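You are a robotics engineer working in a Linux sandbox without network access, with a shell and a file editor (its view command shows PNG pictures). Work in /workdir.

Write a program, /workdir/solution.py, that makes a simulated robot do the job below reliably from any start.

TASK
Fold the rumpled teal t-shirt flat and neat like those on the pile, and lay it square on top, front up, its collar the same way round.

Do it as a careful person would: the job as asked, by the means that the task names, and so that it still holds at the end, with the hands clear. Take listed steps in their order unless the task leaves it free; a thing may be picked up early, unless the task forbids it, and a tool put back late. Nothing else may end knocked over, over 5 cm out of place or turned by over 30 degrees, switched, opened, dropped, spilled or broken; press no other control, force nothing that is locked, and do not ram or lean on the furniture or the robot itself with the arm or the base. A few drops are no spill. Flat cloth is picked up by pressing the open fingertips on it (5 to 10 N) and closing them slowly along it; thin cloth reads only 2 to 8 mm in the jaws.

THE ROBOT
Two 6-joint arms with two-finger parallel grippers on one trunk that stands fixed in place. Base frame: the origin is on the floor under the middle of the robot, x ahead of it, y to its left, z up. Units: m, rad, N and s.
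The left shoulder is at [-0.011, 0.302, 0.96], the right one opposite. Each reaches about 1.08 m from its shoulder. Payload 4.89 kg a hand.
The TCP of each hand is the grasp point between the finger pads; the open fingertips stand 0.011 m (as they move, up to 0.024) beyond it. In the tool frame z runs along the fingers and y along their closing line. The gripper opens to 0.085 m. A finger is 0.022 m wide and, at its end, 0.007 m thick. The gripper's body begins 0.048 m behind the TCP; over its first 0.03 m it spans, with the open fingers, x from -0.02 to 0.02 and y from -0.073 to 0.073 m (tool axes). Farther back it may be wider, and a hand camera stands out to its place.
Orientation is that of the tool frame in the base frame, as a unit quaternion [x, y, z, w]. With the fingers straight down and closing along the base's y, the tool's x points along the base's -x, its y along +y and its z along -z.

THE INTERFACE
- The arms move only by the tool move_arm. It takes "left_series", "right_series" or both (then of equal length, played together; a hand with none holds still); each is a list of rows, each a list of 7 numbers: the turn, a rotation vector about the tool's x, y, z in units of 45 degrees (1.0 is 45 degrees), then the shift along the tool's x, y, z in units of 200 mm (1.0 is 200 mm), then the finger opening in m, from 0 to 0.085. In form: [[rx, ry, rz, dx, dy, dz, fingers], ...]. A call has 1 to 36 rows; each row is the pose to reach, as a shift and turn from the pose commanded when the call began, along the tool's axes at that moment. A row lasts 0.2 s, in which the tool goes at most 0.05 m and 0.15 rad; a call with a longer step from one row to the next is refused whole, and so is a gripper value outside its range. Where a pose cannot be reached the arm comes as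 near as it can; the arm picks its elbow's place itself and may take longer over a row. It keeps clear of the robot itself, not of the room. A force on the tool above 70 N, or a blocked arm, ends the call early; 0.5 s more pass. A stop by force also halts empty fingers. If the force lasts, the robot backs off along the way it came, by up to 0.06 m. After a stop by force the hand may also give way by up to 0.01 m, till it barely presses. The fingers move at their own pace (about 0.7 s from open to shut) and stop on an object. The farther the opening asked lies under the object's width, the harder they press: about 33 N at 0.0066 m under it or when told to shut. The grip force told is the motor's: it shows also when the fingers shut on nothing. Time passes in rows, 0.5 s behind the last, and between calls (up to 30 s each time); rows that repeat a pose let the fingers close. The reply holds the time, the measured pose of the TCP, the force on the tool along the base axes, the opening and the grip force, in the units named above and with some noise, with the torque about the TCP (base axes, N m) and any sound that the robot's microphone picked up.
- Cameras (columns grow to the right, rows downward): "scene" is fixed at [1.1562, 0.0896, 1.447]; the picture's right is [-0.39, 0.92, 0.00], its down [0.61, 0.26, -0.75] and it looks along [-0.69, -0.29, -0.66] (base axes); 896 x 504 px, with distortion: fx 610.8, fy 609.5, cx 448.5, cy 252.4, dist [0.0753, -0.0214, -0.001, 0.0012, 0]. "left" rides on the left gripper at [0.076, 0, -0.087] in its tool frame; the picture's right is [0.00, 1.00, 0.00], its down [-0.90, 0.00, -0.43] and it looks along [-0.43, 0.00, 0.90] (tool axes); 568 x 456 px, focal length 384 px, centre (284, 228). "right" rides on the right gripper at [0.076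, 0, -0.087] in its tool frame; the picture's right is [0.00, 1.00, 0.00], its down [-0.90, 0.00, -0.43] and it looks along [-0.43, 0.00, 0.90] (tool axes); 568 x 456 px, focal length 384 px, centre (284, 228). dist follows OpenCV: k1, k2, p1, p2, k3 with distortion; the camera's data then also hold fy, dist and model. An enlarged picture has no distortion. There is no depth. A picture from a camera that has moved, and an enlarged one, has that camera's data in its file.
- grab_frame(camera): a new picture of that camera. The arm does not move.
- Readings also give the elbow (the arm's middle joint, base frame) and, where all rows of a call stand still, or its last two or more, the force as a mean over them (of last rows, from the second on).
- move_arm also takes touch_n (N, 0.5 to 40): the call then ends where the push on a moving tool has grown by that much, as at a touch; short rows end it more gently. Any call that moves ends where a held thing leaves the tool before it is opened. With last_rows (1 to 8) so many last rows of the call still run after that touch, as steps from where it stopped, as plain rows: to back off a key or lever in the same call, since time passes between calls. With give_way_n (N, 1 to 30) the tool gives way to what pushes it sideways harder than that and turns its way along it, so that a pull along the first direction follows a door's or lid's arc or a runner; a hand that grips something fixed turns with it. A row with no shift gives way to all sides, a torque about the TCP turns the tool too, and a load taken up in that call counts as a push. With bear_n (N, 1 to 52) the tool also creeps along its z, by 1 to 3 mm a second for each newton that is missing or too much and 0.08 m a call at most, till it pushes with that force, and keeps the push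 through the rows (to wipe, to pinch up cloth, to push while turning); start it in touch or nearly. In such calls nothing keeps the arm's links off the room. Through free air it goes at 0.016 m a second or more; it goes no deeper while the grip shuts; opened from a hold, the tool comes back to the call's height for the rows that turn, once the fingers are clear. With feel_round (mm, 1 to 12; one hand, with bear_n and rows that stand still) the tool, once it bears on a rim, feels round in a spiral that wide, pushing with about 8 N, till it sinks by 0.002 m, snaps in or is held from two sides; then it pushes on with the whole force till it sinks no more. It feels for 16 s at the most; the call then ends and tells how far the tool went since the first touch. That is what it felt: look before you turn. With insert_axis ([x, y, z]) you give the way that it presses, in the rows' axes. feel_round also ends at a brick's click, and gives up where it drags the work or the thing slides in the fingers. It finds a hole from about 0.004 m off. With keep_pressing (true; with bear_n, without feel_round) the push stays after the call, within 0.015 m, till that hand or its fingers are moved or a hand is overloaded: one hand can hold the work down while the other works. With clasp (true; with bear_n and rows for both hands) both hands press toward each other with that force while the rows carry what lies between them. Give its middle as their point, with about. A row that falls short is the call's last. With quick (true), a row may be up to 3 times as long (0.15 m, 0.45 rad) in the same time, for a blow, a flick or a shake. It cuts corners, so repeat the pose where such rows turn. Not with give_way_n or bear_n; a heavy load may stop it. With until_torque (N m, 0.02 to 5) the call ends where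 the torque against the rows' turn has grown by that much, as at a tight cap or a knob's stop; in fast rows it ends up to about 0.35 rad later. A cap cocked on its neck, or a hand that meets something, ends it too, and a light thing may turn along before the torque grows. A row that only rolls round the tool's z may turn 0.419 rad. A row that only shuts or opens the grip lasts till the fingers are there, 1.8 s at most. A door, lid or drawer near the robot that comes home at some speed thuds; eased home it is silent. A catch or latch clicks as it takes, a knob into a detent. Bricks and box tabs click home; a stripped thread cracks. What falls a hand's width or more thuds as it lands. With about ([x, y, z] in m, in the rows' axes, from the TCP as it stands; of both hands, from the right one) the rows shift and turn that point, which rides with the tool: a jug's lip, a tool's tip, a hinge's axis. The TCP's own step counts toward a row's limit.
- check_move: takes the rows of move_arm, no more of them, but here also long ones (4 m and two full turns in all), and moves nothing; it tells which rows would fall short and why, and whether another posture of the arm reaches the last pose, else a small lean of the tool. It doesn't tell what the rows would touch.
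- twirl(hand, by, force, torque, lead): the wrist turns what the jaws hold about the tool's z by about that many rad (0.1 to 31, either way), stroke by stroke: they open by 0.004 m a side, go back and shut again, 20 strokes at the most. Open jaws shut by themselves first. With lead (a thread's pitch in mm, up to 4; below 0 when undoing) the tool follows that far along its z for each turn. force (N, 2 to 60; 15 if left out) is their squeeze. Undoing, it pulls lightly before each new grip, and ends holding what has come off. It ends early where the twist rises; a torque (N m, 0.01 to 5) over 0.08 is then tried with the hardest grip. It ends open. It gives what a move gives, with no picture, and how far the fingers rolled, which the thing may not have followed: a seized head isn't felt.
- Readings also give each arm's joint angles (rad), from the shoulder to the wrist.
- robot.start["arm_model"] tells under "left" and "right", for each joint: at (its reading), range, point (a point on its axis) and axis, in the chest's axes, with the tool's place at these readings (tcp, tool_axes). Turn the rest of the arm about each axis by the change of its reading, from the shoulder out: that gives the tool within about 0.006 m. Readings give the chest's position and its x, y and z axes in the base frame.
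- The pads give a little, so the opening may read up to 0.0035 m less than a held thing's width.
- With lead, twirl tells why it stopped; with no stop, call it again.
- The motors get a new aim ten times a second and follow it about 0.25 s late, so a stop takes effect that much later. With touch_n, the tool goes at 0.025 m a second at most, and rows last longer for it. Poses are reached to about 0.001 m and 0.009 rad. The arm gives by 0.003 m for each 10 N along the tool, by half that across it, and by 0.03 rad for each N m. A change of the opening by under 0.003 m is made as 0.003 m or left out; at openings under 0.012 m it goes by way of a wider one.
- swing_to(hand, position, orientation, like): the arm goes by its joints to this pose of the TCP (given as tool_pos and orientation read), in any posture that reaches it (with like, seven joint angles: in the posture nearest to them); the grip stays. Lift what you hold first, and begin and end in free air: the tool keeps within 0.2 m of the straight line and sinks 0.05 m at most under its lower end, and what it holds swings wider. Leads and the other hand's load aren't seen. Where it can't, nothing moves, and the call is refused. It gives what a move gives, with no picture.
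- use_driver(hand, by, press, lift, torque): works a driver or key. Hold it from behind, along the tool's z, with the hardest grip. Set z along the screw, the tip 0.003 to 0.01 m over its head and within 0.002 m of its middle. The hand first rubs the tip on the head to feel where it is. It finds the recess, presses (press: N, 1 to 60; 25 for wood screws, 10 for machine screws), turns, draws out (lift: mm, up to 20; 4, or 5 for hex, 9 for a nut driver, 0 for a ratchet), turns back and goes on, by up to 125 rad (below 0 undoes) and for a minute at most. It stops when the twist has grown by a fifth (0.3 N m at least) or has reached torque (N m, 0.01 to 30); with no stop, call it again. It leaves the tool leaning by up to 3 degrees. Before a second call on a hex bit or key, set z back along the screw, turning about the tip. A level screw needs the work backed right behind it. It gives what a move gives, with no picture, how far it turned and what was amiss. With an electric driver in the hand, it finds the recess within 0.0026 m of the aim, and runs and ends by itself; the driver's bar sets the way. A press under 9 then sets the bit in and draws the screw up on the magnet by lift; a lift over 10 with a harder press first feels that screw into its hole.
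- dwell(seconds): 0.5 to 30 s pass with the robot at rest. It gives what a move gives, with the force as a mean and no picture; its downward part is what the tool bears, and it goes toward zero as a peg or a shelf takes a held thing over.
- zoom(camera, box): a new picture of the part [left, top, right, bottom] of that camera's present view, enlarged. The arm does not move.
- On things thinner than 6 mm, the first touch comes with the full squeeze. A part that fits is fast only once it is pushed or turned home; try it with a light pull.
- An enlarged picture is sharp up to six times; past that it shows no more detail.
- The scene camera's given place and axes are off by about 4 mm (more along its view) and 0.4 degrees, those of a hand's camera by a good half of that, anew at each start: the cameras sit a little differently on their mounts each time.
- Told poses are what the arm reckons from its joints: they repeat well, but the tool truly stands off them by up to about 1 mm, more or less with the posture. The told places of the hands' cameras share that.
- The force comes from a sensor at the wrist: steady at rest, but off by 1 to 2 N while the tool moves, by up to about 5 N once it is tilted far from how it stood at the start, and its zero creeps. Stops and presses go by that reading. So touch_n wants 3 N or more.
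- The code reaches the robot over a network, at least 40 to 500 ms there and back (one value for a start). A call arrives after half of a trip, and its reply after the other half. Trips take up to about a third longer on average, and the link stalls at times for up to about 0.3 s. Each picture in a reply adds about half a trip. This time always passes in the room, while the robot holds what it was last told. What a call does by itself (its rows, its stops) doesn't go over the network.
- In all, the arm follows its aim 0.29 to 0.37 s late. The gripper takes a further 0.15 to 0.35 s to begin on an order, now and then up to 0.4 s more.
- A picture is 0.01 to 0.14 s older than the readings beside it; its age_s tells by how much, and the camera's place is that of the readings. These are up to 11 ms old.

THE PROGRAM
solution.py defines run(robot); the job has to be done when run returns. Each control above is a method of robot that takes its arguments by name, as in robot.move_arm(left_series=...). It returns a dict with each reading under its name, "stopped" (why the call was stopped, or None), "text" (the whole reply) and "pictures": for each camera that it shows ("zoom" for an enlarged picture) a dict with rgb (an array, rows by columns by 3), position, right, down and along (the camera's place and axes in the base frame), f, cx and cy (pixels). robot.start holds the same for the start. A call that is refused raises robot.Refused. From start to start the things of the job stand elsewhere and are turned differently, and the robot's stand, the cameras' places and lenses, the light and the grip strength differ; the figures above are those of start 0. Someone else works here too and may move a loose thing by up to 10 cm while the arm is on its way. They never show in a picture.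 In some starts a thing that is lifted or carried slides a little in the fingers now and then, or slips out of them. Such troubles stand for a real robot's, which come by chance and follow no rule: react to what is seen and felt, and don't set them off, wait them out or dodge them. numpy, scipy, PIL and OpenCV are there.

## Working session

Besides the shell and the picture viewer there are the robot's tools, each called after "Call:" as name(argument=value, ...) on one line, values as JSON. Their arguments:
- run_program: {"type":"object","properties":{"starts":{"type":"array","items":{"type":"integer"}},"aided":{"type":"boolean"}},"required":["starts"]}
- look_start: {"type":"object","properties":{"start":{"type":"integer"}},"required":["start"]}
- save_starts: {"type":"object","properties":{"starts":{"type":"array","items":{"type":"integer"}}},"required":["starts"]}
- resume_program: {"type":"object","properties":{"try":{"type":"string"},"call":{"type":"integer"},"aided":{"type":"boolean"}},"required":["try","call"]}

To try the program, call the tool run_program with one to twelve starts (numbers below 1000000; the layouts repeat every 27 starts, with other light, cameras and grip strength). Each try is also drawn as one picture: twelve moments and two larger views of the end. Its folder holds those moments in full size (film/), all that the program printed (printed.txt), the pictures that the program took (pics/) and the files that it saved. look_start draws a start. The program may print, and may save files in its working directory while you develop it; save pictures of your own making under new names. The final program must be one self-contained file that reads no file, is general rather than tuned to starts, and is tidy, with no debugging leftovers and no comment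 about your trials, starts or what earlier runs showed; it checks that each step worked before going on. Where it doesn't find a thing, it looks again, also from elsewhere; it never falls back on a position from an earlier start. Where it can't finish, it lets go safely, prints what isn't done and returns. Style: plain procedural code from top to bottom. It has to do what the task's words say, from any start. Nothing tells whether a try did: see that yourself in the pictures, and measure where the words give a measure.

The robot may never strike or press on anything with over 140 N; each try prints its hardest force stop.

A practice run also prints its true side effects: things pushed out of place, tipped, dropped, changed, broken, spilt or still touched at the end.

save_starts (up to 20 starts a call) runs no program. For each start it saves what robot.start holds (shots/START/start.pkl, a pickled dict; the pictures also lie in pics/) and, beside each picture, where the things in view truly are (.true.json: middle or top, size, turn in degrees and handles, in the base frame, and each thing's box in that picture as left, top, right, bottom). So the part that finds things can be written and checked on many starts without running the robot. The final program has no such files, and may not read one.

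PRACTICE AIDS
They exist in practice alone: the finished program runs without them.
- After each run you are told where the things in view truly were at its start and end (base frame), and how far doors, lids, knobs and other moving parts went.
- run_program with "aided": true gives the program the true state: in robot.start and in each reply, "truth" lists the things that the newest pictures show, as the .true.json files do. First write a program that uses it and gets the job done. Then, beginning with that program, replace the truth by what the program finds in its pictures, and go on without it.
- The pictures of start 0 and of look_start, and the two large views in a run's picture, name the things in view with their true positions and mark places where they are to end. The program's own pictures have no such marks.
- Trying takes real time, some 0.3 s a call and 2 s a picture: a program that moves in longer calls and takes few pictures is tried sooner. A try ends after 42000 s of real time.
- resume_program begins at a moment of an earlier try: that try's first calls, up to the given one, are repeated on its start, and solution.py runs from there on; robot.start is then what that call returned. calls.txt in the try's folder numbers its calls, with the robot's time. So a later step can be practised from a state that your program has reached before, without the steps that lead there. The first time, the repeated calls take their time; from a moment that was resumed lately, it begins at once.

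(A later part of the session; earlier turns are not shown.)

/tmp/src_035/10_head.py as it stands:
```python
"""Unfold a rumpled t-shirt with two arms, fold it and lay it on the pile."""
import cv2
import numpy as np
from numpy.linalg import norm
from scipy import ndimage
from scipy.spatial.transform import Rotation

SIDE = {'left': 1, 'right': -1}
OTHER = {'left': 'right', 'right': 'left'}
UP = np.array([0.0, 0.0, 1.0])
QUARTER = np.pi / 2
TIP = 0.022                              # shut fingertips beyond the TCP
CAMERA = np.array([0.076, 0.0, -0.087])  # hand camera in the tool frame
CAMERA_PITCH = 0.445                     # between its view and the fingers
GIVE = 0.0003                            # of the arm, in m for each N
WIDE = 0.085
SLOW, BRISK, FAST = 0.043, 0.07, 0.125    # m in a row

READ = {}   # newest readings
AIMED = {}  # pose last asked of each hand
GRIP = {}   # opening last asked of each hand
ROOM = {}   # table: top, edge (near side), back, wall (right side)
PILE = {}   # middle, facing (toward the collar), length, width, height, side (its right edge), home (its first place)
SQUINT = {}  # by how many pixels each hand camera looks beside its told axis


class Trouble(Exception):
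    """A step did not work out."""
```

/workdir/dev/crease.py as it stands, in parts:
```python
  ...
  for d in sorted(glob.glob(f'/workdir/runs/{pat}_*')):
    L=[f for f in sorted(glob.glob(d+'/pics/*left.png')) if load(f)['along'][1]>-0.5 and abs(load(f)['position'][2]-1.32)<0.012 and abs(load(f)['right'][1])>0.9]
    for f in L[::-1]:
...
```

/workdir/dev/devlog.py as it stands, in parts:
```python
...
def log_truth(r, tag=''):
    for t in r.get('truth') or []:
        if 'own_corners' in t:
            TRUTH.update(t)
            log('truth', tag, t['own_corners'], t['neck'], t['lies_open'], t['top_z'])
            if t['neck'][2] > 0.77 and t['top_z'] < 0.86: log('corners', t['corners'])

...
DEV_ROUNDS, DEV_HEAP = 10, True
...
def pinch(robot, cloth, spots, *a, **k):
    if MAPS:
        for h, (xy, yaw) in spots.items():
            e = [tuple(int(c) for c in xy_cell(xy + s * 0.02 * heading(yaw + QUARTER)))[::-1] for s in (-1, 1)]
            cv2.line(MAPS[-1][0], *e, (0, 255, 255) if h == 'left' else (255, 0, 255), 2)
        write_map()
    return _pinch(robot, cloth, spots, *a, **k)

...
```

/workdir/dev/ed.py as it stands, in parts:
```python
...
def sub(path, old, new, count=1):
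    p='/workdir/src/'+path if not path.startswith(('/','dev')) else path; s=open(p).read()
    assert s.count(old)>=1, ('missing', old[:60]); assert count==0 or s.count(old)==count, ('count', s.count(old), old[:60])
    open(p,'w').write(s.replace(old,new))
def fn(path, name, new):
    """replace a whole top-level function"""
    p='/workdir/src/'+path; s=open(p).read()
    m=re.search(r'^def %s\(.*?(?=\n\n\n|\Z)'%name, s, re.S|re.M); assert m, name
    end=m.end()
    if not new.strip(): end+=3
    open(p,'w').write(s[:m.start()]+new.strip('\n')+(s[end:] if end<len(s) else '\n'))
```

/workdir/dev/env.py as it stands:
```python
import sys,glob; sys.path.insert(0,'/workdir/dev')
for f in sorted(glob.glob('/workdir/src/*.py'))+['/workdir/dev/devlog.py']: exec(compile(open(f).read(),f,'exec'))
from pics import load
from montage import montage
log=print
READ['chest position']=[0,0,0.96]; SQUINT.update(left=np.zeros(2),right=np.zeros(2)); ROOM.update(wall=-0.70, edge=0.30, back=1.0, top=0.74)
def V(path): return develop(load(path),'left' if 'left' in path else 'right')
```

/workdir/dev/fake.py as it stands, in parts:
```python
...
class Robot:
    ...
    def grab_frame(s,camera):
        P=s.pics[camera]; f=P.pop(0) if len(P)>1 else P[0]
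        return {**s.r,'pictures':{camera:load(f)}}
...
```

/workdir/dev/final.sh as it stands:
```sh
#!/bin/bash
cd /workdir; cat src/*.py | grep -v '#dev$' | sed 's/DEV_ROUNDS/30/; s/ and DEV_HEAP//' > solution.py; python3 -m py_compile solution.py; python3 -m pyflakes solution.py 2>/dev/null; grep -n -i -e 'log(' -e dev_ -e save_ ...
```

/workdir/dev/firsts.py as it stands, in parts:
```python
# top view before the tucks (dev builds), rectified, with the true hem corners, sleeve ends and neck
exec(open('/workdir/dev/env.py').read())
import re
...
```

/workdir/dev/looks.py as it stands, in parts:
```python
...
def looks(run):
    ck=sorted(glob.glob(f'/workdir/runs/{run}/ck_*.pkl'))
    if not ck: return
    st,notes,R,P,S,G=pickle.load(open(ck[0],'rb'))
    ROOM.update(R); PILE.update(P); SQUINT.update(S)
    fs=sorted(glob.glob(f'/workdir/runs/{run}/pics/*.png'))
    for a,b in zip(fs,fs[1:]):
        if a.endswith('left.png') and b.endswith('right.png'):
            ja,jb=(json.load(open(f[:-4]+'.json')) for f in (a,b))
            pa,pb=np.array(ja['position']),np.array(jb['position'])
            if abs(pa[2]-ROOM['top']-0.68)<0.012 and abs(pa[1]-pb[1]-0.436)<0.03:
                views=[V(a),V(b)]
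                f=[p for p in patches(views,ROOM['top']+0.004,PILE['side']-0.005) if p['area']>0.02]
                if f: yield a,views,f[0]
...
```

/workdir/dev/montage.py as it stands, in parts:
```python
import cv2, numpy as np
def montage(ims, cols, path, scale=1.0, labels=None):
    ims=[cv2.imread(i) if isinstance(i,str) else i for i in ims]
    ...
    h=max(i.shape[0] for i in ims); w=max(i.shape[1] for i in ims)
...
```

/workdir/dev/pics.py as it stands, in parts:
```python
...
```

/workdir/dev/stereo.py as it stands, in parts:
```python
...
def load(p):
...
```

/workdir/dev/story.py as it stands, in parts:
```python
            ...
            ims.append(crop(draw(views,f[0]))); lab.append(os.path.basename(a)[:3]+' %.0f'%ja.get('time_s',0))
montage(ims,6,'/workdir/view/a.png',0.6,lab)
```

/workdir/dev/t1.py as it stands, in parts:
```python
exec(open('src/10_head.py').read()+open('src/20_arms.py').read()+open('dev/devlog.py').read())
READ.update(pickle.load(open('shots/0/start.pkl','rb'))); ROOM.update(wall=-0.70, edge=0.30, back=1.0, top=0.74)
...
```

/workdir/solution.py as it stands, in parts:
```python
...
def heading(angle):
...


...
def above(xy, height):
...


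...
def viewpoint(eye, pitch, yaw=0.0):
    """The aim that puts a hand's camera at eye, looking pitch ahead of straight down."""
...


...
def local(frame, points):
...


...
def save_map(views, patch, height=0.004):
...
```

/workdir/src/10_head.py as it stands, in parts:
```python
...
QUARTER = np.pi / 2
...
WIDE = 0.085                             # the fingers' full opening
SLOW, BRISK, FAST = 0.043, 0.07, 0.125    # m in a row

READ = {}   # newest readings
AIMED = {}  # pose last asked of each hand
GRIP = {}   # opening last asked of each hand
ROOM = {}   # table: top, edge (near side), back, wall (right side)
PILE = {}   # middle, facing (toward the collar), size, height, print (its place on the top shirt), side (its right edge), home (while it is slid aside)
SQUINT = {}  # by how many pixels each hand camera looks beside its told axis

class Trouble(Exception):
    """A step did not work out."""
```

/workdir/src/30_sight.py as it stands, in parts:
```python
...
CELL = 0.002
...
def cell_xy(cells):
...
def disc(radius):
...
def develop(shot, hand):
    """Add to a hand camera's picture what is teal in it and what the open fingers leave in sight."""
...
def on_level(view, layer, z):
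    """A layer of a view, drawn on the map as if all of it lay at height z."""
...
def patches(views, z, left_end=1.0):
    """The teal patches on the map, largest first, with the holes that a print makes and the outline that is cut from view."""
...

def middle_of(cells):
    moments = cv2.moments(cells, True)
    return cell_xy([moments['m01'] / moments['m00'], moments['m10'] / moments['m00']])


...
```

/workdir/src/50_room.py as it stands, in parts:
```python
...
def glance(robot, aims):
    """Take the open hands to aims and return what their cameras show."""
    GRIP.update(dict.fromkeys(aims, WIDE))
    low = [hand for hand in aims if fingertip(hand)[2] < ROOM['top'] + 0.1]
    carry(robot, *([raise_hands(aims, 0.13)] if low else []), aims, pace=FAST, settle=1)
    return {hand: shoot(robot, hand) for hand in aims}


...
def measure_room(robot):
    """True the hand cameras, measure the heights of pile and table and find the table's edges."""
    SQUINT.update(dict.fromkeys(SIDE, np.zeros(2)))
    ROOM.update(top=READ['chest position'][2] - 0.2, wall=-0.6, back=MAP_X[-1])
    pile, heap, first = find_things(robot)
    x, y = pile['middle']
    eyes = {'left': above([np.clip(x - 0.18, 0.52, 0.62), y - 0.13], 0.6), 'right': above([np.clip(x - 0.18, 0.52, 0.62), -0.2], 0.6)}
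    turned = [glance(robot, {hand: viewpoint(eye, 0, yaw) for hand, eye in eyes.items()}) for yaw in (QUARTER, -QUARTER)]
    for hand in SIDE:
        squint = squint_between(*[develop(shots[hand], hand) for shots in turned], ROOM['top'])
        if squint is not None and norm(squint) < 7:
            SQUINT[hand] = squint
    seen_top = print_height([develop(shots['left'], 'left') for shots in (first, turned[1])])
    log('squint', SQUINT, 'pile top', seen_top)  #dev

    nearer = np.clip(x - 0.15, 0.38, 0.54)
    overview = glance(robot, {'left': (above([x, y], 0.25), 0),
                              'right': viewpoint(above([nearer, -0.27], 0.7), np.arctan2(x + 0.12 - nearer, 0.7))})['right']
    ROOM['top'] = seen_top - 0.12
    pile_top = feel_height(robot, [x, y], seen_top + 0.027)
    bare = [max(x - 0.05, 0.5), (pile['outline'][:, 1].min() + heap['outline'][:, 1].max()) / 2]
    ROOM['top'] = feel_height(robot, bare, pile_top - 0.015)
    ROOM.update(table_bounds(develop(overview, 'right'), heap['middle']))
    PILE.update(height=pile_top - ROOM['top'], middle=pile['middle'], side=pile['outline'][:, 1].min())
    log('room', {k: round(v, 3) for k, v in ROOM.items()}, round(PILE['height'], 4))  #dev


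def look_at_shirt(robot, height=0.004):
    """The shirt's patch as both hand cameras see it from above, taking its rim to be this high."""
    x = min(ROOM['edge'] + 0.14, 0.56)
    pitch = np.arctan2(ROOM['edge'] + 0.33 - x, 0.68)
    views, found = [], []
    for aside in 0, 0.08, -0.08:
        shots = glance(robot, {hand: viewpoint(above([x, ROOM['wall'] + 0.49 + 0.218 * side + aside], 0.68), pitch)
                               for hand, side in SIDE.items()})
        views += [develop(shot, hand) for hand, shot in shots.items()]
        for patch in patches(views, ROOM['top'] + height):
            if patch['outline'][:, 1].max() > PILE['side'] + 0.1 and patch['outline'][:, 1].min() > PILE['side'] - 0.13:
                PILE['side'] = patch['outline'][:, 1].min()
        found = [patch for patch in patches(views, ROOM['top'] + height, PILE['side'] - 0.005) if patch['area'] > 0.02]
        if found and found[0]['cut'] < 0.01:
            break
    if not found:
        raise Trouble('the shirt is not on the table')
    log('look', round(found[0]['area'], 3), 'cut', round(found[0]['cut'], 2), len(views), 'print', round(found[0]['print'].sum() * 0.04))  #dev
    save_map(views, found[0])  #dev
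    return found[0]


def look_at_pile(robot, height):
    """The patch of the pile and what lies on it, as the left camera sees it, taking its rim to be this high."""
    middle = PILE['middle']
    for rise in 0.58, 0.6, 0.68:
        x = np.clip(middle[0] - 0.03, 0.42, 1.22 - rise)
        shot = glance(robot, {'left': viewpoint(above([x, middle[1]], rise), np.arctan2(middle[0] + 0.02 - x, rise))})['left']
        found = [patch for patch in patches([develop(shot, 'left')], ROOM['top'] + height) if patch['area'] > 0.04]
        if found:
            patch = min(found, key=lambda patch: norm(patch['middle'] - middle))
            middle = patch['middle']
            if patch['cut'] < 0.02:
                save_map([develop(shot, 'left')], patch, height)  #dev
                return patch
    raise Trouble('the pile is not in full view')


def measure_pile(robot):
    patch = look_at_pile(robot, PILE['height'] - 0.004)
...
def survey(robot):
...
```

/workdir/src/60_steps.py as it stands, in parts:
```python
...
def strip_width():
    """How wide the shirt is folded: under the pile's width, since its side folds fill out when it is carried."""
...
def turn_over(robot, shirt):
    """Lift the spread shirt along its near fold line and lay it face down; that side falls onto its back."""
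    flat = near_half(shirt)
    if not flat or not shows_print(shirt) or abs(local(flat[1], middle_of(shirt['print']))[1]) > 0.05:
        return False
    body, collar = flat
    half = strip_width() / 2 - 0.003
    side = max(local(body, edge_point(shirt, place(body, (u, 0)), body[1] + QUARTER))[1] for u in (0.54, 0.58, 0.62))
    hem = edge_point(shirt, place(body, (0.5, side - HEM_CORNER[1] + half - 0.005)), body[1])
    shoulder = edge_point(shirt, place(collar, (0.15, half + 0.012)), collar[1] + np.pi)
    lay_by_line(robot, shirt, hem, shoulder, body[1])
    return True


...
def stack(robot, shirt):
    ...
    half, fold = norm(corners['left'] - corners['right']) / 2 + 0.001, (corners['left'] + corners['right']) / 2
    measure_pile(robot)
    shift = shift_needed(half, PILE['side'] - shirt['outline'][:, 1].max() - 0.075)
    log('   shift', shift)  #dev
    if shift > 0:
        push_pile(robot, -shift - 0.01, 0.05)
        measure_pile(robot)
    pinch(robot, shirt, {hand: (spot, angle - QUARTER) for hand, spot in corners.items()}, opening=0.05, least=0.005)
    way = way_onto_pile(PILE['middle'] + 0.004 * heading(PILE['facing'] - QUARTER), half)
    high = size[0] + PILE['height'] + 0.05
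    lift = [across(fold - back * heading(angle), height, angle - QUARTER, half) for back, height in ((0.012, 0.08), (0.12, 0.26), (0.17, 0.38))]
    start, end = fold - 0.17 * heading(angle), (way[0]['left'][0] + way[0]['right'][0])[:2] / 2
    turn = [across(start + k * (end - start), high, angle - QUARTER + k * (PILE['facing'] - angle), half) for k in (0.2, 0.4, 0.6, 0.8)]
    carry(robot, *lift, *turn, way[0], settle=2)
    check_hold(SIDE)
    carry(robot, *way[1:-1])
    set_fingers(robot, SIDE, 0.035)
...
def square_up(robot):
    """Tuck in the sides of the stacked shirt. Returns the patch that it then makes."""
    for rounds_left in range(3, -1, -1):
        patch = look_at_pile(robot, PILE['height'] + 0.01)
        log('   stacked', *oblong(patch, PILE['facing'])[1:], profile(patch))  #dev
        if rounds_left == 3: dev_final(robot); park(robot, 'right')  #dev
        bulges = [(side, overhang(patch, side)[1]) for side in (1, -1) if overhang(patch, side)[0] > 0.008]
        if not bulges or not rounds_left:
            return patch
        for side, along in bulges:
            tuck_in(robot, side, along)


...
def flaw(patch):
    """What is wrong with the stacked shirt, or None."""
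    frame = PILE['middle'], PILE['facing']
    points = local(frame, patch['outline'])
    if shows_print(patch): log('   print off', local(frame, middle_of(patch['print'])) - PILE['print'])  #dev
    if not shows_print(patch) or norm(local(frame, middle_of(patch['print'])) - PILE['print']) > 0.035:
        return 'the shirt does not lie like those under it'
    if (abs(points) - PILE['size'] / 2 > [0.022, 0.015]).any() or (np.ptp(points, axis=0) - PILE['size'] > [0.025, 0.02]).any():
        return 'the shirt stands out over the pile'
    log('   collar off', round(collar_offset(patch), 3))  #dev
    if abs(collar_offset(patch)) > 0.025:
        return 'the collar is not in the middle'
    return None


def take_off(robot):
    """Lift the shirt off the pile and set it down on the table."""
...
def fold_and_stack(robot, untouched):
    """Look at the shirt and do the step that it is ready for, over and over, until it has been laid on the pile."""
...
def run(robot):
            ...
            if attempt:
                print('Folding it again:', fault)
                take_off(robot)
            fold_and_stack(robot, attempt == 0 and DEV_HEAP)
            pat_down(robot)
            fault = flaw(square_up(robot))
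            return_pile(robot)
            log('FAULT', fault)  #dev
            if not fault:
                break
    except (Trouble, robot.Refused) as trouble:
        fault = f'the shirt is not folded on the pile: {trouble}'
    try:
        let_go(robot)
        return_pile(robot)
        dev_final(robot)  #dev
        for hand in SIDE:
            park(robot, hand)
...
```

View /workdir/view/b.png

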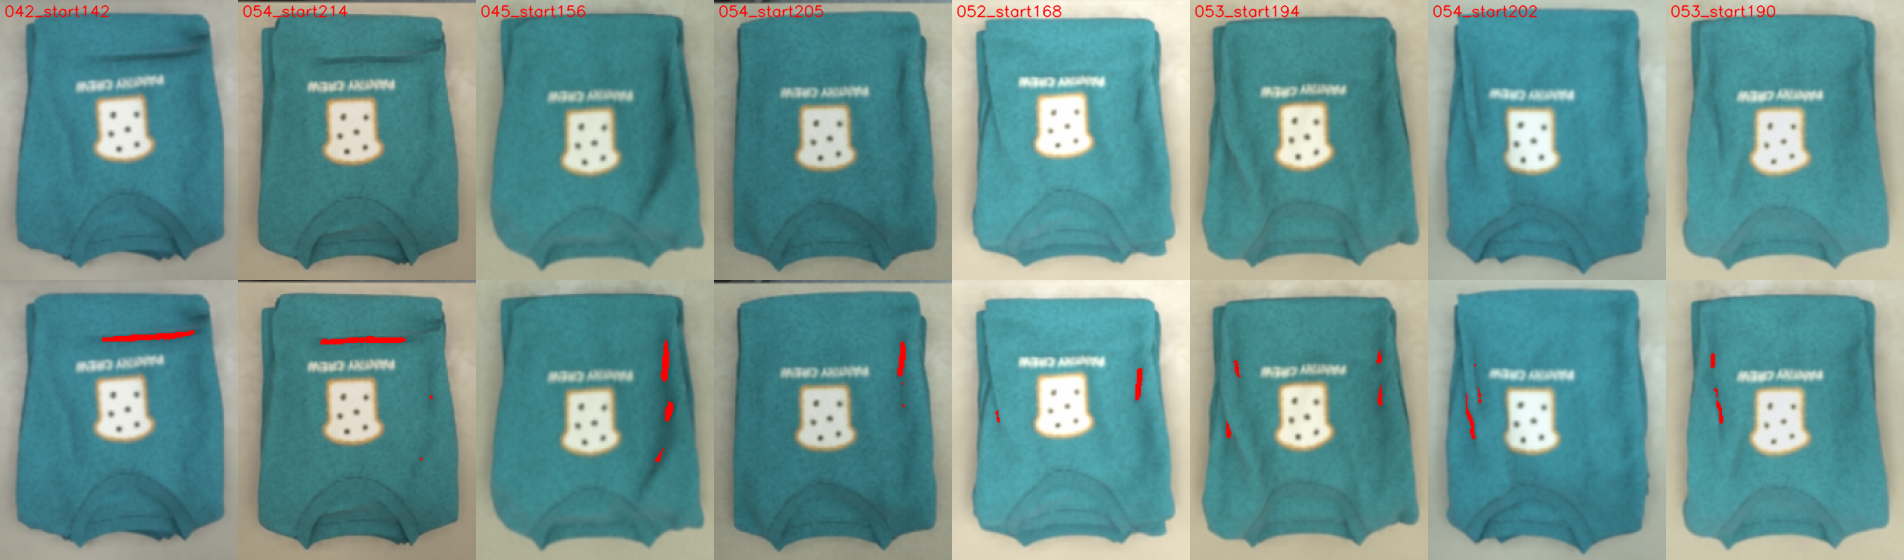

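```bash
cd /workdir && python3 - <<'E'
exec(open('dev/ed.py').read())
S='60_steps.py'
sub('30_sight.py','def middle_of(cells):','''def creases(view, patch, z):
    """The points well inside a patch that lie in narrow, dark lines."""
    shade = np.log(cv2.GaussianBlur(on_level(view, 'rgb', z)[..., 1], (0, 0), 1) + 10)
    inside = cv2.erode((on_level(view, 'teal', z) > 0.9) & patch['cells'], disc(0.022))
    return cell_xy(np.argwhere(inside & (cv2.morphologyEx(shade, cv2.MORPH_BLACKHAT, disc(0.008)) > 0.1)))


def middle_of(cells):''')
fn('50_room.py','look_at_pile','''
def look_at_pile(robot, height):
    """The patch of the pile and what lies on it, as the left camera sees it, taking its rim to be this high."""
    middle, z = PILE['middle'], ROOM['top'] + height
    for rise in 0.58, 0.6, 0.68:
        x = np.clip(middle[0] - 0.03, 0.42, 1.22 - rise)
        aim = viewpoint(above([x, middle[1]], rise), np.arctan2(middle[0] + 0.02 - x, rise))
        view = develop(glance(robot, {'left': aim})['left'], 'left')
        found = [patch for patch in patches([view], z) if patch['area'] > 0.04]
        if found:
            patch = min(found, key=lambda patch: norm(patch['middle'] - middle))
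            middle = patch['middle']
            if patch['cut'] < 0.02:
                save_map([view], patch, height)  #dev
                return {**patch, 'creases': creases(view, patch, z)}
    raise Trouble('the pile is not in full view')
''')
sub(S,"""        return 'the collar is not in the middle'
""","""        return 'the collar is not in the middle'
    if (local(frame, patch['creases'])[:, 0] < 0.06).sum() * CELL ** 2 > 0.0006:
        return 'the shirt is creased'
""")
sub(S,"half = strip_width() / 2 - 0.003","half = strip_width() / 2")
sub(S,"PILE['middle'] + 0.004 * heading(PILE['facing'] - QUARTER)","PILE['middle'] + 0.003 * heading(PILE['facing'] - QUARTER)")
sub(S,"            if not fault:\n                break","            if not fault or READ['clock'] > PATIENCE:\n                break")
sub('10_head.py',"SLOW, BRISK, FAST = 0.043, 0.07, 0.125    # m in a row\n","SLOW, BRISK, FAST = 0.043, 0.07, 0.125   # m in a row\nPATIENCE = 1000                          # s, after which the folding is not begun anew\n")
E
sed -i 's/DEV_ROUNDS\/30/DEV_ROUNDS\/40/' dev/final.sh; dev/final.sh; python3 dev/fake.py 038_start19 | tail -3
python3 - <<'E'
exec(open('/workdir/dev/env.py').read())
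def log(*a): pass
for d in ['runs/045_start156','runs/054_start214','runs/045_start151','runs/054_start205']:
    st,no,R_,P_,S_,G_=pickle.load(open(sorted(glob.glob(d+'/ck_*.pkl'))[0],'rb')); ROOM.update(R_); PILE.update(P_); SQUINT.update(S_)
    f=[f for f in sorted(glob.glob(d+'/pics/*left.png')) if abs(load(f)['position'][2]-1.32)<0.012 and load(f)['position'][1]>0.35][-1]
    v=V(f); p=min([p for p in patches([v],0.789) if p['area']>0.04],key=lambda p:norm(p['middle']-PILE['middle'])); p['creases']=creases(v,p,0.789)
    print(d,flaw(p),(local((PILE['middle'],PILE['facing']),p['creases'])[:,0]<0.06).sum(),p['creases'].shape)
print(local((np.zeros(2),0),cell_xy(np.argwhere(np.zeros((3,3))))).shape)
E
sed -n '/^def shoot/,/^def develop/p;/^def measure_pile/,/^def push_pile/p;/^def square_up/,$p' solution.py
```

```text
1188 solution.py
Folding it again: the shirt does not lie like those under it
Not done: the shirt is not folded on the pile: the shirt would not lie flat and folded.
done 24
runs/045_start156 the shirt stands out over the pile 202 (271, 2)
runs/054_start214 the shirt is creased 248 (282, 2)
runs/045_start151 None 0 (1, 2)
runs/054_start205 None 96 (98, 2)
(0, 2)
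def shoot(robot, hand):
    reply = robot.grab_frame(camera=hand)
    return reply['pictures'][hand]


def develop(shot, hand):
def measure_pile(robot):
    patch = look_at_pile(robot, PILE['height'] - 0.004)
    collar = fit(patch, dots(NECK[:5] * MIRROR, NECK[:5]), ALL_ROUND)[0]
    (middle, facing), size, _ = oblong(patch, bearing(collar[0] - patch['middle']))
    if not looks_folded(patch):
        raise Trouble('something covers the pile')
    mark = middle_of(patch['print'])
    if 'size' not in PILE:
        PILE.update(size=size, print=local((middle, facing), mark))
    PILE.update(middle=mark - place((0, facing), PILE['print']), facing=facing, side=patch['outline'][:, 1].min())


def survey(robot):
    for tries_left in 2, 1, 0:
        try:
            measure_room(robot)
            return measure_pile(robot)
        except Trouble as trouble:
            if not tries_left:
                raise
            print('Looking again:', trouble)


def push_pile(robot, distance, tilt):
def square_up(robot):
    """Tuck in the sides of the stacked shirt. Returns the patch that it then makes."""
    for rounds_left in range(3, -1, -1):
        patch = look_at_pile(robot, PILE['height'] + 0.01)
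        bulges = [(side, overhang(patch, side)[1]) for side in (1, -1) if overhang(patch, side)[0] > 0.008]
        if not bulges or not rounds_left:
            return patch
        for side, along in bulges:
            tuck_in(robot, side, along)


def collar_offset(patch):
    """How far to the left of the stack's middle the collar lies, going by the place and the turn of the print under it."""
    frame = oblong(patch, PILE['facing'])[0]
    turned = np.radians(cv2.minAreaRect(cell_xy(np.argwhere(patch['print'])).astype(np.float32))[2])
    return local(frame, middle_of(patch['print']))[1] - PILE['print'][1] + 0.15 * wrap(turned - frame[1], QUARTER)


def flaw(patch):
    """What is wrong with the stacked shirt, or None."""
    frame = PILE['middle'], PILE['facing']
    points = local(frame, patch['outline'])
    if not shows_print(patch) or norm(local(frame, middle_of(patch['print'])) - PILE['print']) > 0.035:
        return 'the shirt does not lie like those under it'
    if (abs(points) - PILE['size'] / 2 > [0.022, 0.015]).any() or (np.ptp(points, axis=0) - PILE['size'] > [0.025, 0.02]).any():
        return 'the shirt stands out over the pile'
    if abs(collar_offset(patch)) > 0.025:
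        return 'the collar is not in the middle'
    if (local(frame, patch['creases'])[:, 0] < 0.06).sum() * CELL ** 2 > 0.0006:
        return 'the shirt is creased'
    return None


def take_off(robot):
    """Lift the shirt off the pile and set it down on the table."""
    patch = look_at_pile(robot, PILE['height'] + 0.01)
    pinch(robot, patch, {'left': (PILE['middle'], 0)}, opening=0.05, level=PILE['height'] + 0.006)
    carry(robot, raise_hands(['left'], 0.3), {'left': (above([min(PILE['middle'][0], 0.7), PILE['middle'][1]], 0.65), 0)})
    check_hold(['left'])
    let_go(robot)


# ---------------------------------------------------------------- the job

def let_go(robot):
    """Lower whatever is still held onto the table, open the hands and take them clear."""
    held = [hand for hand in SIDE if holding(hand)]
    height = max([fingertip(hand)[2] - ROOM['top'] for hand in held], default=0)
    if height > 0.14:
        x, y = max(ROOM['edge'] + 0.2, 0.52), (ROOM['wall'] + PILE['side']) / 2
        play(robot, plan([raise_hands(SIDE, 0.2), abreast(x - 0.05, y, 0.3, min(height + 0.05, 0.6)), abreast(x + 0.08, y, 0.3, 0.3),
                          abreast(x + 0.12, y, 0.3, 0.09)]), BRISK)
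    set_fingers(robot, SIDE, 0.05)
    for _ in range(3):
        if not play(robot, plan([raise_hands(SIDE, 0.25)]), BRISK):
            return
        for hand, (tip, yaw, lean) in stance().items():
            play(robot, [{hand: (tip + np.r_[0.05 * heading(bearing(tip - fingertip(OTHER[hand]))), 0.03], yaw, lean)}])


def fold_and_stack(robot, untouched):
    """Look at the shirt and do the step that it is ready for, over and over, until it has been laid on the pile."""
    folds = flips = mishaps = 0
    for _ in range(40):
        try:
            return_pile(robot)
            shirt = look_at_shirt(robot, (0.004, 0.005, 0.008, 0.011)[folds])
            if mishaps >= 2:
                folds = flips = 0
                open_by_sleeve(robot, shirt)
            elif folds >= 3 and stack(robot, shirt):
                return
            elif folds >= 2 and fold_in_half(robot, shirt):
                folds = 3
            elif folds >= 1 and fold_near_side(robot, shirt):
                folds = 2
            elif turn_over(robot, shirt) or folds >= 2 and reopen(robot, shirt):
                folds = 1
            elif flips < 3 and open_by_side(robot, shirt, 0.669 if flips or folds else 0.56):
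                folds, flips = 0, flips + 1
            else:
                folds = flips = 0
                if not (open_by_hem(robot, shirt) or untouched and open_heap(robot, shirt)):
                    open_by_sleeve(robot, shirt)
            mishaps, untouched = 0, False
        except (Trouble, robot.Refused) as trouble:
            print('Trying again:', trouble)
            mishaps += 1
            if mishaps > 5:
                raise
            let_go(robot)
    raise Trouble('the shirt would not lie flat and folded')


def run(robot):
    READ.update(robot.start)
    AIMED.update({hand: pose(hand) for hand in SIDE})
    GRIP.update(dict.fromkeys(SIDE, WIDE))
    PILE.clear()
    try:
        survey(robot)
        for attempt in range(3):
            if attempt:
                print('Folding it again:', fault)
                take_off(robot)
            fold_and_stack(robot, attempt == 0)
            pat_down(robot)
            fault = flaw(square_up(robot))
            return_pile(robot)
            if not fault or READ['clock'] > PATIENCE:
                break
    except (Trouble, robot.Refused) as trouble:
        fault = f'the shirt is not folded on the pile: {trouble}'
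    try:
        let_go(robot)
        return_pile(robot)
        for hand in SIDE:
            park(robot, hand)
    except (Trouble, robot.Refused) as trouble:
        print('Not tidied up:', trouble)
    print(f'Not done: {fault}.' if fault else 'The shirt lies folded on the pile.')
```

```bash
cd /workdir && python3 - <<'E'
exec(open('dev/ed.py').read())
S='60_steps.py'
sub('50_room.py','''    """The shirt's patch as both hand cameras see it from above, taking its rim to be this high."""''','''    """The shirt's patch as both hand cameras see it from above, taking its rim to be this high. None if the table is bare."""''')
sub('50_room.py',"def look_at_shirt(robot, height=0.004):","def look_at_shirt(robot, height):")
sub('50_room.py',"        raise Trouble('the shirt is not on the table')\n","        return None\n")
sub(S,'''def fold_and_stack(robot, untouched):
    """Look at the shirt and do the step that it is ready for, over and over, until it has been laid on the pile."""
    folds = flips = mishaps = 0
''','''def fold_and_stack(robot, folds):
    """Look at the shirt, which has had this many folds, and do the step that it is ready for, until it has been laid on the pile."""
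    flips, mishaps, untouched = 0, 0, folds == 0
''')
sub(S,'''            if mishaps >= 2:
                folds = flips = 0
''','''            if not shirt and folds < 3:
                raise Trouble('the shirt is not on the table')
            if not shirt:
                take_off(robot)
                folds = flips = 0
            elif mishaps >= 2:
                folds = flips = 0
''')
sub(S,'''                take_off(robot)
            fold_and_stack(robot, attempt == 0 and DEV_HEAP)''','''            fold_and_stack(robot, 3 if attempt else 0)''')
sub(S,"pinch(robot, patch, {'left': (PILE['middle'], 0)}","pinch(robot, patch, {'left': (patch['middle'], 0)}")
sub(S,'''    try:
        survey(robot)
        for attempt in range(3):
            if attempt:
                print('Folding it again:', fault)
            fold_and_stack(robot, 3 if attempt else 0)''','''    fault = None
    try:
        survey(robot)
        for _ in range(3):
            if fault:
                print('Folding it again:', fault)
            fold_and_stack(robot, 3 if fault else 0)''')
sub('50_room.py',"def measure_pile(robot):\n","def measure_pile(robot):\n    \"\"\"Note where the pile's top shirt lies and which way its collar points.\"\"\"\n")
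sub('50_room.py',"    return {hand: shoot(robot, hand) for hand in aims}","    return {hand: shoot(robot, hand) for hand in aims}  #dev\n    return {hand: robot.grab_frame(camera=hand)['pictures'][hand] for hand in aims}")
fn('30_sight.py','shoot','')
open('dev/devlog.py','a').write('''
def shoot(robot, hand):
    reply = robot.grab_frame(camera=hand)
    if hand == 'right': log_truth(reply, hand)
    return reply['pictures'][hand]
''')
sub('10_head.py','''READ = {}   # newest readings
AIMED = {}  # pose last asked of each hand
GRIP = {}   # opening last asked of each hand
ROOM = {}   # table: top, edge (near side), back, wall (right side)
PILE = {}   # middle, facing (toward the collar), size, height, print (its place on the top shirt), side (its right edge), home (while it is slid aside)
''','''READ = {}    # newest readings
AIMED = {}   # pose last asked of each hand
GRIP = {}    # opening last asked of each hand
ROOM = {}    # table: top, edge (near side), back, wall (right side)
PILE = {}    # middle, facing (toward the collar), size, height, print (its place), side (right edge), home (while slid aside)
''')
E
dev/final.sh; python3 dev/fake.py 038_start19 | tail -3; cp solution.py dev/final_055.py; awk 'length>150' solution.py | wc -l; python3 - <<'E'
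import ast,re
s=open('/workdir/solution.py').read()
for n in ast.parse(s).body:
    if isinstance(n,ast.FunctionDef) and len(re.findall(r'\b%s\b'%n.name,s))<2: print('unused',n.name)
print(re.findall(r'\n\n\n\n',s))
E
```

```text
1189 solution.py
Folding it again: the shirt does not lie like those under it
Not done: the shirt is not folded on the pile: the shirt would not lie flat and folded.
done 25
0
unused run
[]
```

Call:
run_program(starts=[228,229,230,231,232,233,234,235,236,237,238,239])

```text
start 228: the program ran to its end; ended at 509 s after 242 calls; force stops 0; side effects: none; picture: runs/055_start228/film.png
truly, at the start (base frame, m): rumpled teal t-shirt middle [0.454, -0.183, 0.783], its own corners (two of the hem, then the upper outer ends) [[0.322, -0.197, 0.745], [0.476, -0.168, 0.747], [0.378, -0.309, 0.742], [0.364, -0.133, 0.741]], the middle of its top edge [0.595, -0.199, 0.746], 14% lying open
truly, at the end (base frame, m): rumpled teal t-shirt middle [0.376, 0.485, 0.793], its own corners (two of the hem, then the upper outer ends) [[0.516, 0.582, 0.781], [0.508, 0.402, 0.781], [0.493, 0.512, 0.788], [0.434, 0.447, 0.799]], the middle of its top edge [0.557, 0.501, 0.781], 28% lying open; folded teal t-shirt middle [0.397, 0.48, 0.769], turned -90.0 degrees; folded teal t-shirt middle [0.419, 0.464, 0.749], turned -93.0 degrees
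Folding it again: the shirt does not lie like those under it
The shirt lies folded on the pile.

start 229: the program ran to its end; ended at 503 s after 235 calls; force stops 0; side effects: none; picture: runs/055_start229/film.png
truly, at the start (base frame, m): rumpled teal t-shirt middle [0.543, -0.272, 0.783], its own corners (two of the hem, then the upper outer ends) [[0.411, -0.283, 0.745], [0.566, -0.257, 0.747], [0.465, -0.396, 0.742], [0.454, -0.221, 0.741]], the middle of its top edge [0.684, -0.29, 0.746], 14% lying open
truly, at the end (base frame, m): rumpled teal t-shirt middle [0.547, 0.48, 0.793], its own corners (two of the hem, then the upper outer ends) [[0.698, 0.54, 0.783], [0.719, 0.4, 0.795], [0.656, 0.523, 0.79], [0.616, 0.432, 0.791]], the middle of its top edge [0.71, 0.499, 0.781], 26% lying open; folded teal t-shirt middle [0.573, 0.483, 0.769], turned -88.0 degrees; folded teal t-shirt middle [0.589, 0.483, 0.749], turned -90.0 degrees
Folding it again: the collar is not in the middle
The shirt lies folded on the pile.

start 230: the program ran to its end; ended at 220 s after 113 calls; force stops 0; side effects: none; picture: runs/055_start230/film.png
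truly, at the start (base frame, m): rumpled teal t-shirt middle [0.652, -0.314, 0.783], its own corners (two of the hem, then the upper outer ends) [[0.52, -0.323, 0.745], [0.675, -0.299, 0.747], [0.572, -0.437, 0.742], [0.564, -0.261, 0.741]], the middle of its top edge [0.793, -0.334, 0.746], 14% lying open
truly, at the end (base frame, m): rumpled teal t-shirt middle [0.607, 0.435, 0.792], its own corners (two of the hem, then the upper outer ends) [[0.743, 0.537, 0.792], [0.747, 0.351, 0.784], [0.726, 0.465, 0.788], [0.704, 0.413, 0.788]], the middle of its top edge [0.785, 0.445, 0.781], 28% lying open; folded teal t-shirt middle [0.621, 0.434, 0.769], turned -89.0 degrees; folded teal t-shirt middle [0.638, 0.435, 0.749], turned -91.0 degrees
The shirt lies folded on the pile.

start 231: the program ran to its end; ended at 179 s after 100 calls; force stops 0; side effects: none; picture: runs/055_start231/film.png
truly, at the start (base frame, m): rumpled teal t-shirt middle [0.525, -0.324, 0.783], its own corners (two of the hem, then the upper outer ends) [[0.393, -0.321, 0.745], [0.549, -0.311, 0.747], [0.435, -0.439, 0.742], [0.442, -0.264, 0.741]], the middle of its top edge [0.664, -0.355, 0.746], 14% lying open
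truly, at the end (base frame, m): rumpled teal t-shirt middle [0.508, 0.436, 0.792], its own corners (two of the hem, then the upper outer ends) [[0.649, 0.54, 0.785], [0.646, 0.349, 0.784], [0.626, 0.471, 0.796], [0.586, 0.394, 0.787]], the middle of its top edge [0.686, 0.437, 0.781], 28% lying open; folded teal t-shirt middle [0.517, 0.435, 0.769], turned -89.0 degrees; folded teal t-shirt middle [0.534, 0.431, 0.749], turned -91.0 degrees
The shirt lies folded on the pile.

start 232: the program ran to its end; ended at 218 s after 92 calls; force stops 0; side effects: none; picture: runs/055_start232/film.png
truly, at the start (base frame, m): rumpled teal t-shirt middle [0.564, -0.337, 0.783], its own corners (two of the hem, then the upper outer ends) [[0.433, -0.351, 0.745], [0.586, -0.322, 0.747], [0.488, -0.463, 0.742], [0.474, -0.288, 0.741]], the middle of its top edge [0.705, -0.352, 0.746], 14% lying open
truly, at the end (base frame, m): rumpled teal t-shirt middle [0.553, 0.433, 0.792], its own corners (two of the hem, then the upper outer ends) [[0.705, 0.521, 0.783], [0.695, 0.36, 0.785], [0.664, 0.456, 0.791], [0.647, 0.403, 0.785]], the middle of its top edge [0.728, 0.429, 0.781], 28% lying open; folded teal t-shirt middle [0.563, 0.436, 0.769], turned -89.0 degrees; folded teal t-shirt middle [0.581, 0.441, 0.749], turned -91.0 degrees
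The shirt lies folded on the pile.

start 233: the program ran to its end; ended at 201 s after 96 calls; force stops 0; side effects: none; picture: runs/055_start233/film.png
truly, at the start (base frame, m): rumpled teal t-shirt middle [0.626, -0.193, 0.783], its own corners (two of the hem, then the upper outer ends) [[0.496, -0.216, 0.745], [0.647, -0.176, 0.747], [0.559, -0.323, 0.742], [0.533, -0.149, 0.741]], the middle of its top edge [0.768, -0.198, 0.746], 14% lying open
truly, at the end (base frame, m): rumpled teal t-shirt middle [0.599, 0.482, 0.793], its own corners (two of the hem, then the upper outer ends) [[0.751, 0.59, 0.784], [0.744, 0.418, 0.785], [0.686, 0.524, 0.786], [0.656, 0.454, 0.784]], the middle of its top edge [0.775, 0.482, 0.781], 28% lying open; folded teal t-shirt middle [0.619, 0.482, 0.769], turned -90.0 degrees
The shirt lies folded on the pile.

start 234: the program ran to its end; ended at 216 s after 113 calls; force stops 0; side effects: none; picture: runs/055_start234/film.png
truly, at the start (base frame, m): rumpled teal t-shirt middle [0.803, -0.2, 0.783], its own corners (two of the hem, then the upper outer ends) [[0.677, -0.159, 0.745], [0.829, -0.196, 0.747], [0.682, -0.284, 0.742], [0.741, -0.118, 0.741]], the middle of its top edge [0.925, -0.272, 0.746], 14% lying open
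truly, at the end (base frame, m): rumpled teal t-shirt middle [0.81, 0.487, 0.792], its own corners (two of the hem, then the upper outer ends) [[0.961, 0.565, 0.792], [0.958, 0.362, 0.787], [0.92, 0.5, 0.797], [0.903, 0.498, 0.787]], the middle of its top edge [0.977, 0.497, 0.781], 27% lying open
The shirt lies folded on the pile.

start 235: the program ran to its end; ended at 551 s after 256 calls; force stops 0; side effects: none; picture: runs/055_start235/film.png
truly, at the start (base frame, m): rumpled teal t-shirt middle [0.475, -0.305, 0.783], its own corners (two of the hem, then the upper outer ends) [[0.346, -0.278, 0.745], [0.501, -0.297, 0.747], [0.365, -0.402, 0.742], [0.405, -0.23, 0.741]], the middle of its top edge [0.606, -0.362, 0.746], 14% lying open
truly, at the end (base frame, m): rumpled teal t-shirt middle [0.446, 0.439, 0.792], its own corners (two of the hem, then the upper outer ends) [[0.594, 0.534, 0.783], [0.603, 0.378, 0.781], [0.551, 0.499, 0.805], [0.51, 0.383, 0.791]], the middle of its top edge [0.62, 0.444, 0.781], 27% lying open; folded teal t-shirt middle [0.466, 0.435, 0.769], turned -88.0 degrees; folded teal t-shirt middle [0.486, 0.425, 0.749], turned -89.0 degrees
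Folding it again: the shirt does not lie like those under it
The shirt lies folded on the pile.

start 236: the program ran to its end; ended at 212 s after 108 calls; force stops 0; side effects: none; picture: runs/055_start236/film.png
truly, at the start (base frame, m): rumpled teal t-shirt middle [0.579, -0.282, 0.783], its own corners (two of the hem, then the upper outer ends) [[0.447, -0.272, 0.745], [0.604, -0.271, 0.747], [0.482, -0.393, 0.742], [0.499, -0.218, 0.741]], the middle of its top edge [0.715, -0.322, 0.746], 14% lying open
truly, at the end (base frame, m): rumpled teal t-shirt middle [0.557, 0.485, 0.792], its own corners (two of the hem, then the upper outer ends) [[0.707, 0.559, 0.794], [0.706, 0.406, 0.784], [0.656, 0.516, 0.793], [0.629, 0.434, 0.784]], the middle of its top edge [0.723, 0.477, 0.781], 27% lying open; folded teal t-shirt middle [0.57, 0.487, 0.769], turned -89.0 degrees; folded teal t-shirt middle [0.588, 0.487, 0.749], turned -91.0 degrees
The shirt lies folded on the pile.

start 237: the program ran to its end; ended at 201 s after 104 calls; force stops 0; side effects: none; picture: runs/055_start237/film.png
truly, at the start (base frame, m): rumpled teal t-shirt middle [0.798, -0.27, 0.783], its own corners (two of the hem, then the upper outer ends) [[0.67, -0.237, 0.745], [0.824, -0.263, 0.747], [0.684, -0.362, 0.742], [0.73, -0.192, 0.741]], the middle of its top edge [0.925, -0.332, 0.746], 14% lying open
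truly, at the end (base frame, m): rumpled teal t-shirt middle [0.811, 0.488, 0.792], its own corners (two of the hem, then the upper outer ends) [[0.959, 0.553, 0.784], [0.958, 0.381, 0.783], [0.913, 0.516, 0.796], [0.905, 0.502, 0.785]], the middle of its top edge [0.985, 0.473, 0.781], 28% lying open
The shirt lies folded on the pile.

start 238: the program ran to its end; ended at 208 s after 104 calls; force stops 0; side effects: none; picture: runs/055_start238/film.png
truly, at the start (base frame, m): rumpled teal t-shirt middle [0.805, -0.181, 0.783], its own corners (two of the hem, then the upper outer ends) [[0.684, -0.129, 0.745], [0.832, -0.179, 0.747], [0.677, -0.254, 0.742], [0.751, -0.094, 0.741]], the middle of its top edge [0.921, -0.264, 0.746], 14% lying open
truly, at the end (base frame, m): rumpled teal t-shirt middle [0.808, 0.483, 0.792], its own corners (two of the hem, then the upper outer ends) [[0.949, 0.548, 0.792], [0.948, 0.378, 0.784], [0.903, 0.507, 0.8], [0.894, 0.476, 0.785]], the middle of its top edge [0.975, 0.458, 0.781], 27% lying open
The shirt lies folded on the pile.

start 239: the program ran to its end; ended at 224 s after 115 calls; force stops 0; side effects: none; picture: runs/055_start239/film.png
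truly, at the start (base frame, m): rumpled teal t-shirt middle [0.797, -0.197, 0.783], its own corners (two of the hem, then the upper outer ends) [[0.667, -0.173, 0.745], [0.823, -0.188, 0.747], [0.689, -0.296, 0.742], [0.725, -0.124, 0.741]], the middle of its top edge [0.929, -0.251, 0.746], 14% lying open
truly, at the end (base frame, m): rumpled teal t-shirt middle [0.808, 0.486, 0.792], its own corners (two of the hem, then the upper outer ends) [[0.964, 0.608, 0.79], [0.956, 0.419, 0.784], [0.905, 0.525, 0.789], [0.892, 0.436, 0.791]], the middle of its top edge [0.981, 0.466, 0.781], 28% lying open
The shirt lies folded on the pile.
```

```bash
cd /workdir && python3 dev/meas.py 055
```

```text
055_start228 pile [0.357 0.281] stack [0.378 0.298] turn -1 edges out (near far right left) mm [ 33 -15  16   1] collar 0.010
055_start229 pile [0.348 0.274] stack [0.363 0.288] turn 4 edges out (near far right left) mm [12  5  3  9] collar 0.001
055_start230 pile [0.352 0.276] stack [0.371 0.299] turn 2 edges out (near far right left) mm [ 6 15 11  9] collar 0.002
055_start231 pile [0.357 0.28 ] stack [0.376 0.3  ] turn -1 edges out (near far right left) mm [ 4 16 10  8] collar -0.003
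055_start232 pile [0.355 0.28 ] stack [0.37 0.3 ] turn -1 edges out (near far right left) mm [ 8  8 11  7] collar -0.003
055_start233 pile [0.355 0.279] stack [0.366 0.292] turn -1 edges out (near far right left) mm [ 6  5 10  2] collar -0.007
055_start234 pile [0.356 0.28 ] stack [0.363 0.298] turn 1 edges out (near far right left) mm [-3  9  5 10] collar 0.006
055_start235 pile [0.354 0.279] stack [0.364 0.287] turn 1 edges out (near far right left) mm [13 -1  4  1] collar -0.002
055_start236 pile [0.349 0.275] stack [0.356 0.287] turn 0 edges out (near far right left) mm [-1  5  5  5] collar -0.016
055_start237 pile [0.352 0.278] stack [0.368 0.298] turn -1 edges out (near far right left) mm [-4 19  8 11] collar -0.013
055_start238 pile [0.35  0.279] stack [0.368 0.288] turn -1 edges out (near far right left) mm [ 0 19  9  0] collar -0.025
055_start239 pile [0.347 0.274] stack [0.362 0.295] turn -4 edges out (near far right left) mm [-2 18 13  7] collar -0.016
```

View /workdir/view/b.png

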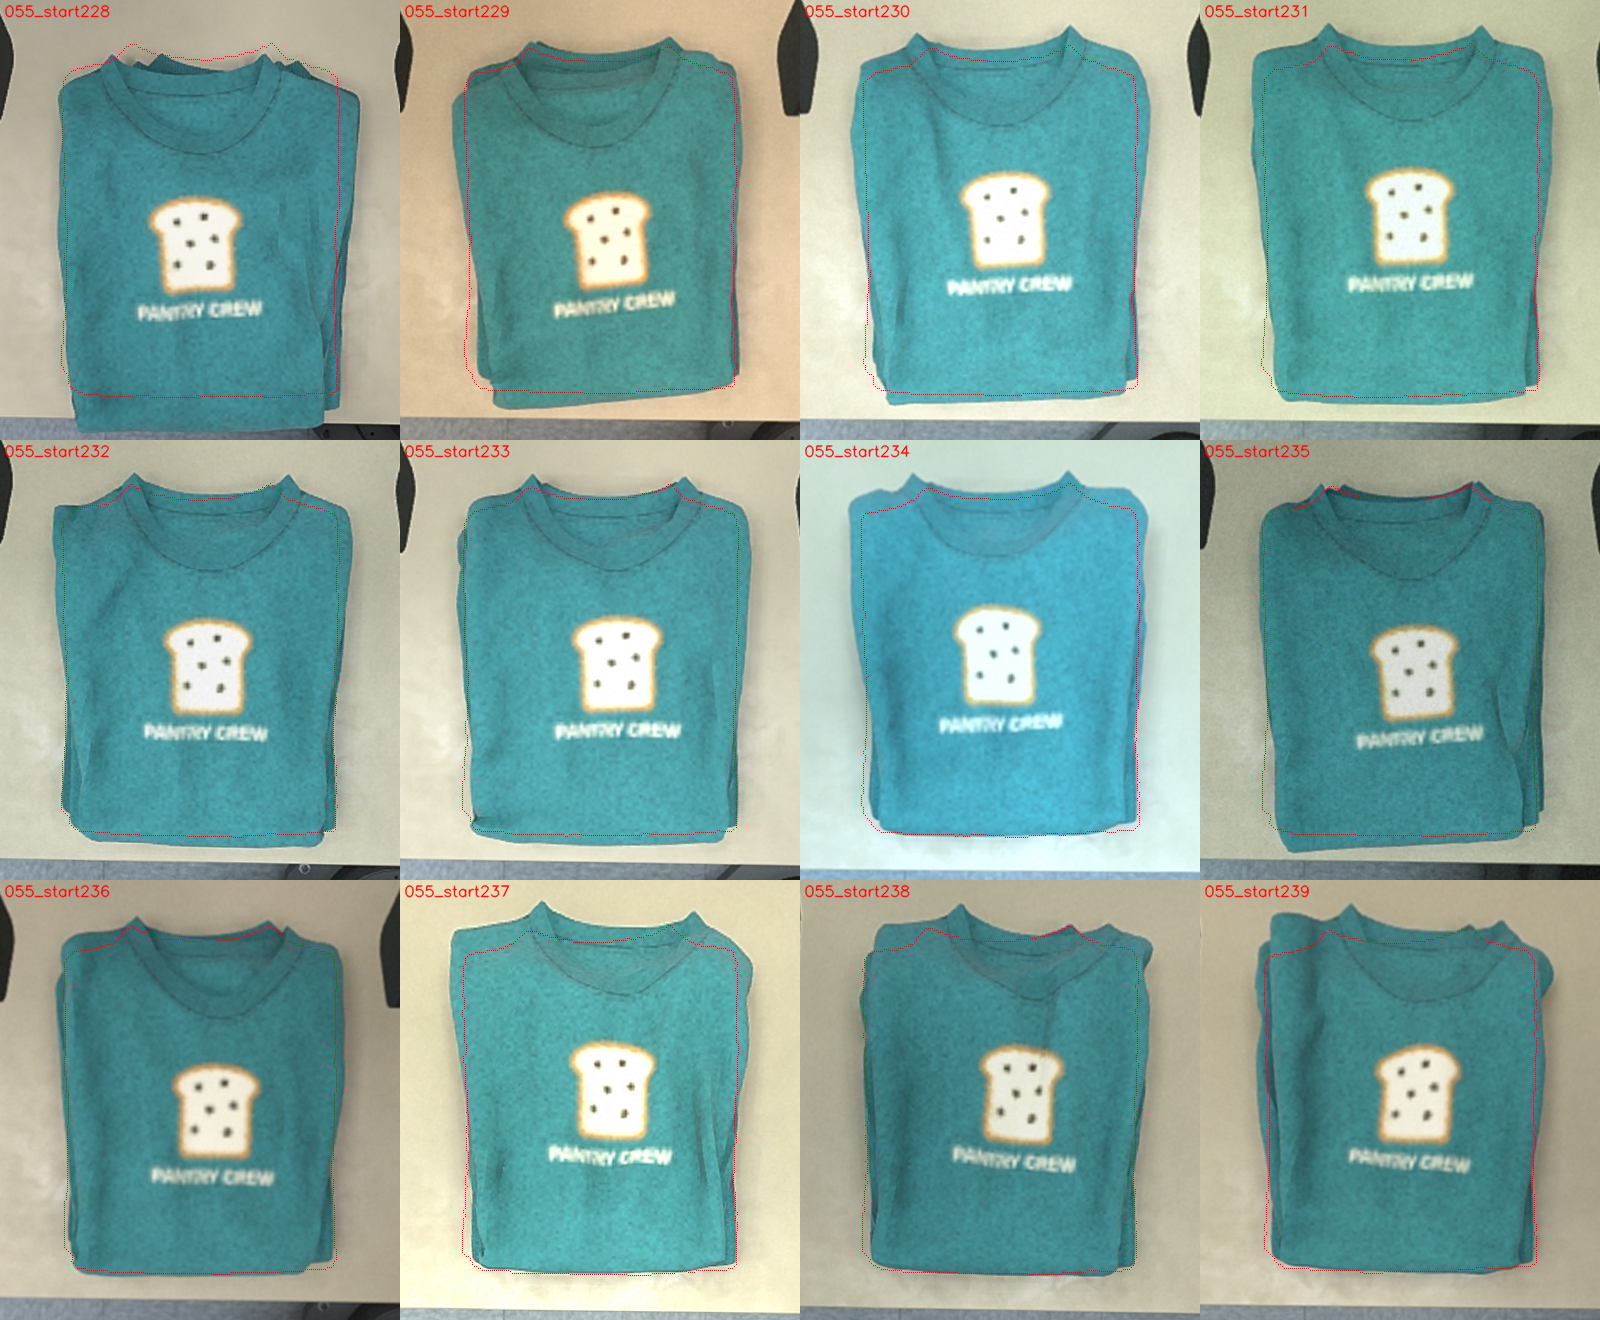

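```bash
cd /workdir && python3 - <<'E'
import sys,glob,os,json; sys.path.insert(0,'dev')
from montage import *
from pics import load
ims=[];lab=[]
for s in 228,235,229:
    L=[f for f in sorted(glob.glob(f'runs/055_start{s}/pics/*left.png'))]
    T=[f for f in L if abs(load(f)['position'][2]-1.32)<0.012 and abs(load(f)['right'][1])>0.9]
    k=L.index(T[1]); R=[f for f in sorted(glob.glob(f'runs/055_start{s}/pics/*right.png')) if os.path.basename(f)<os.path.basename(T[1])]
    print(s,[os.path.basename(f)[:3] for f in T])
    for f in R[-2:]+T[2:4]+T[5:6]:
        ims.append(cv2.imread(f)[20:400,100:480] if 'left' in f else cv2.imread(f)[20:400,160:540]); lab.append(f'{s} '+os.path.basename(f)[:3])
montage(ims,5,'view/a.png',0.95,lab)
E
```

```text
228 ['024', '092', '097', '116', '121', '125', '137', '156', '179', '248', '252', '265', '272', '276', '281']
235 ['024', '093', '098', '117', '122', '126', '138', '157', '180', '202', '270', '275', '288', '292', '296']
229 ['024', '097', '102', '117', '124', '129', '133', '145', '164', '187', '251', '255', '268', '273']
```

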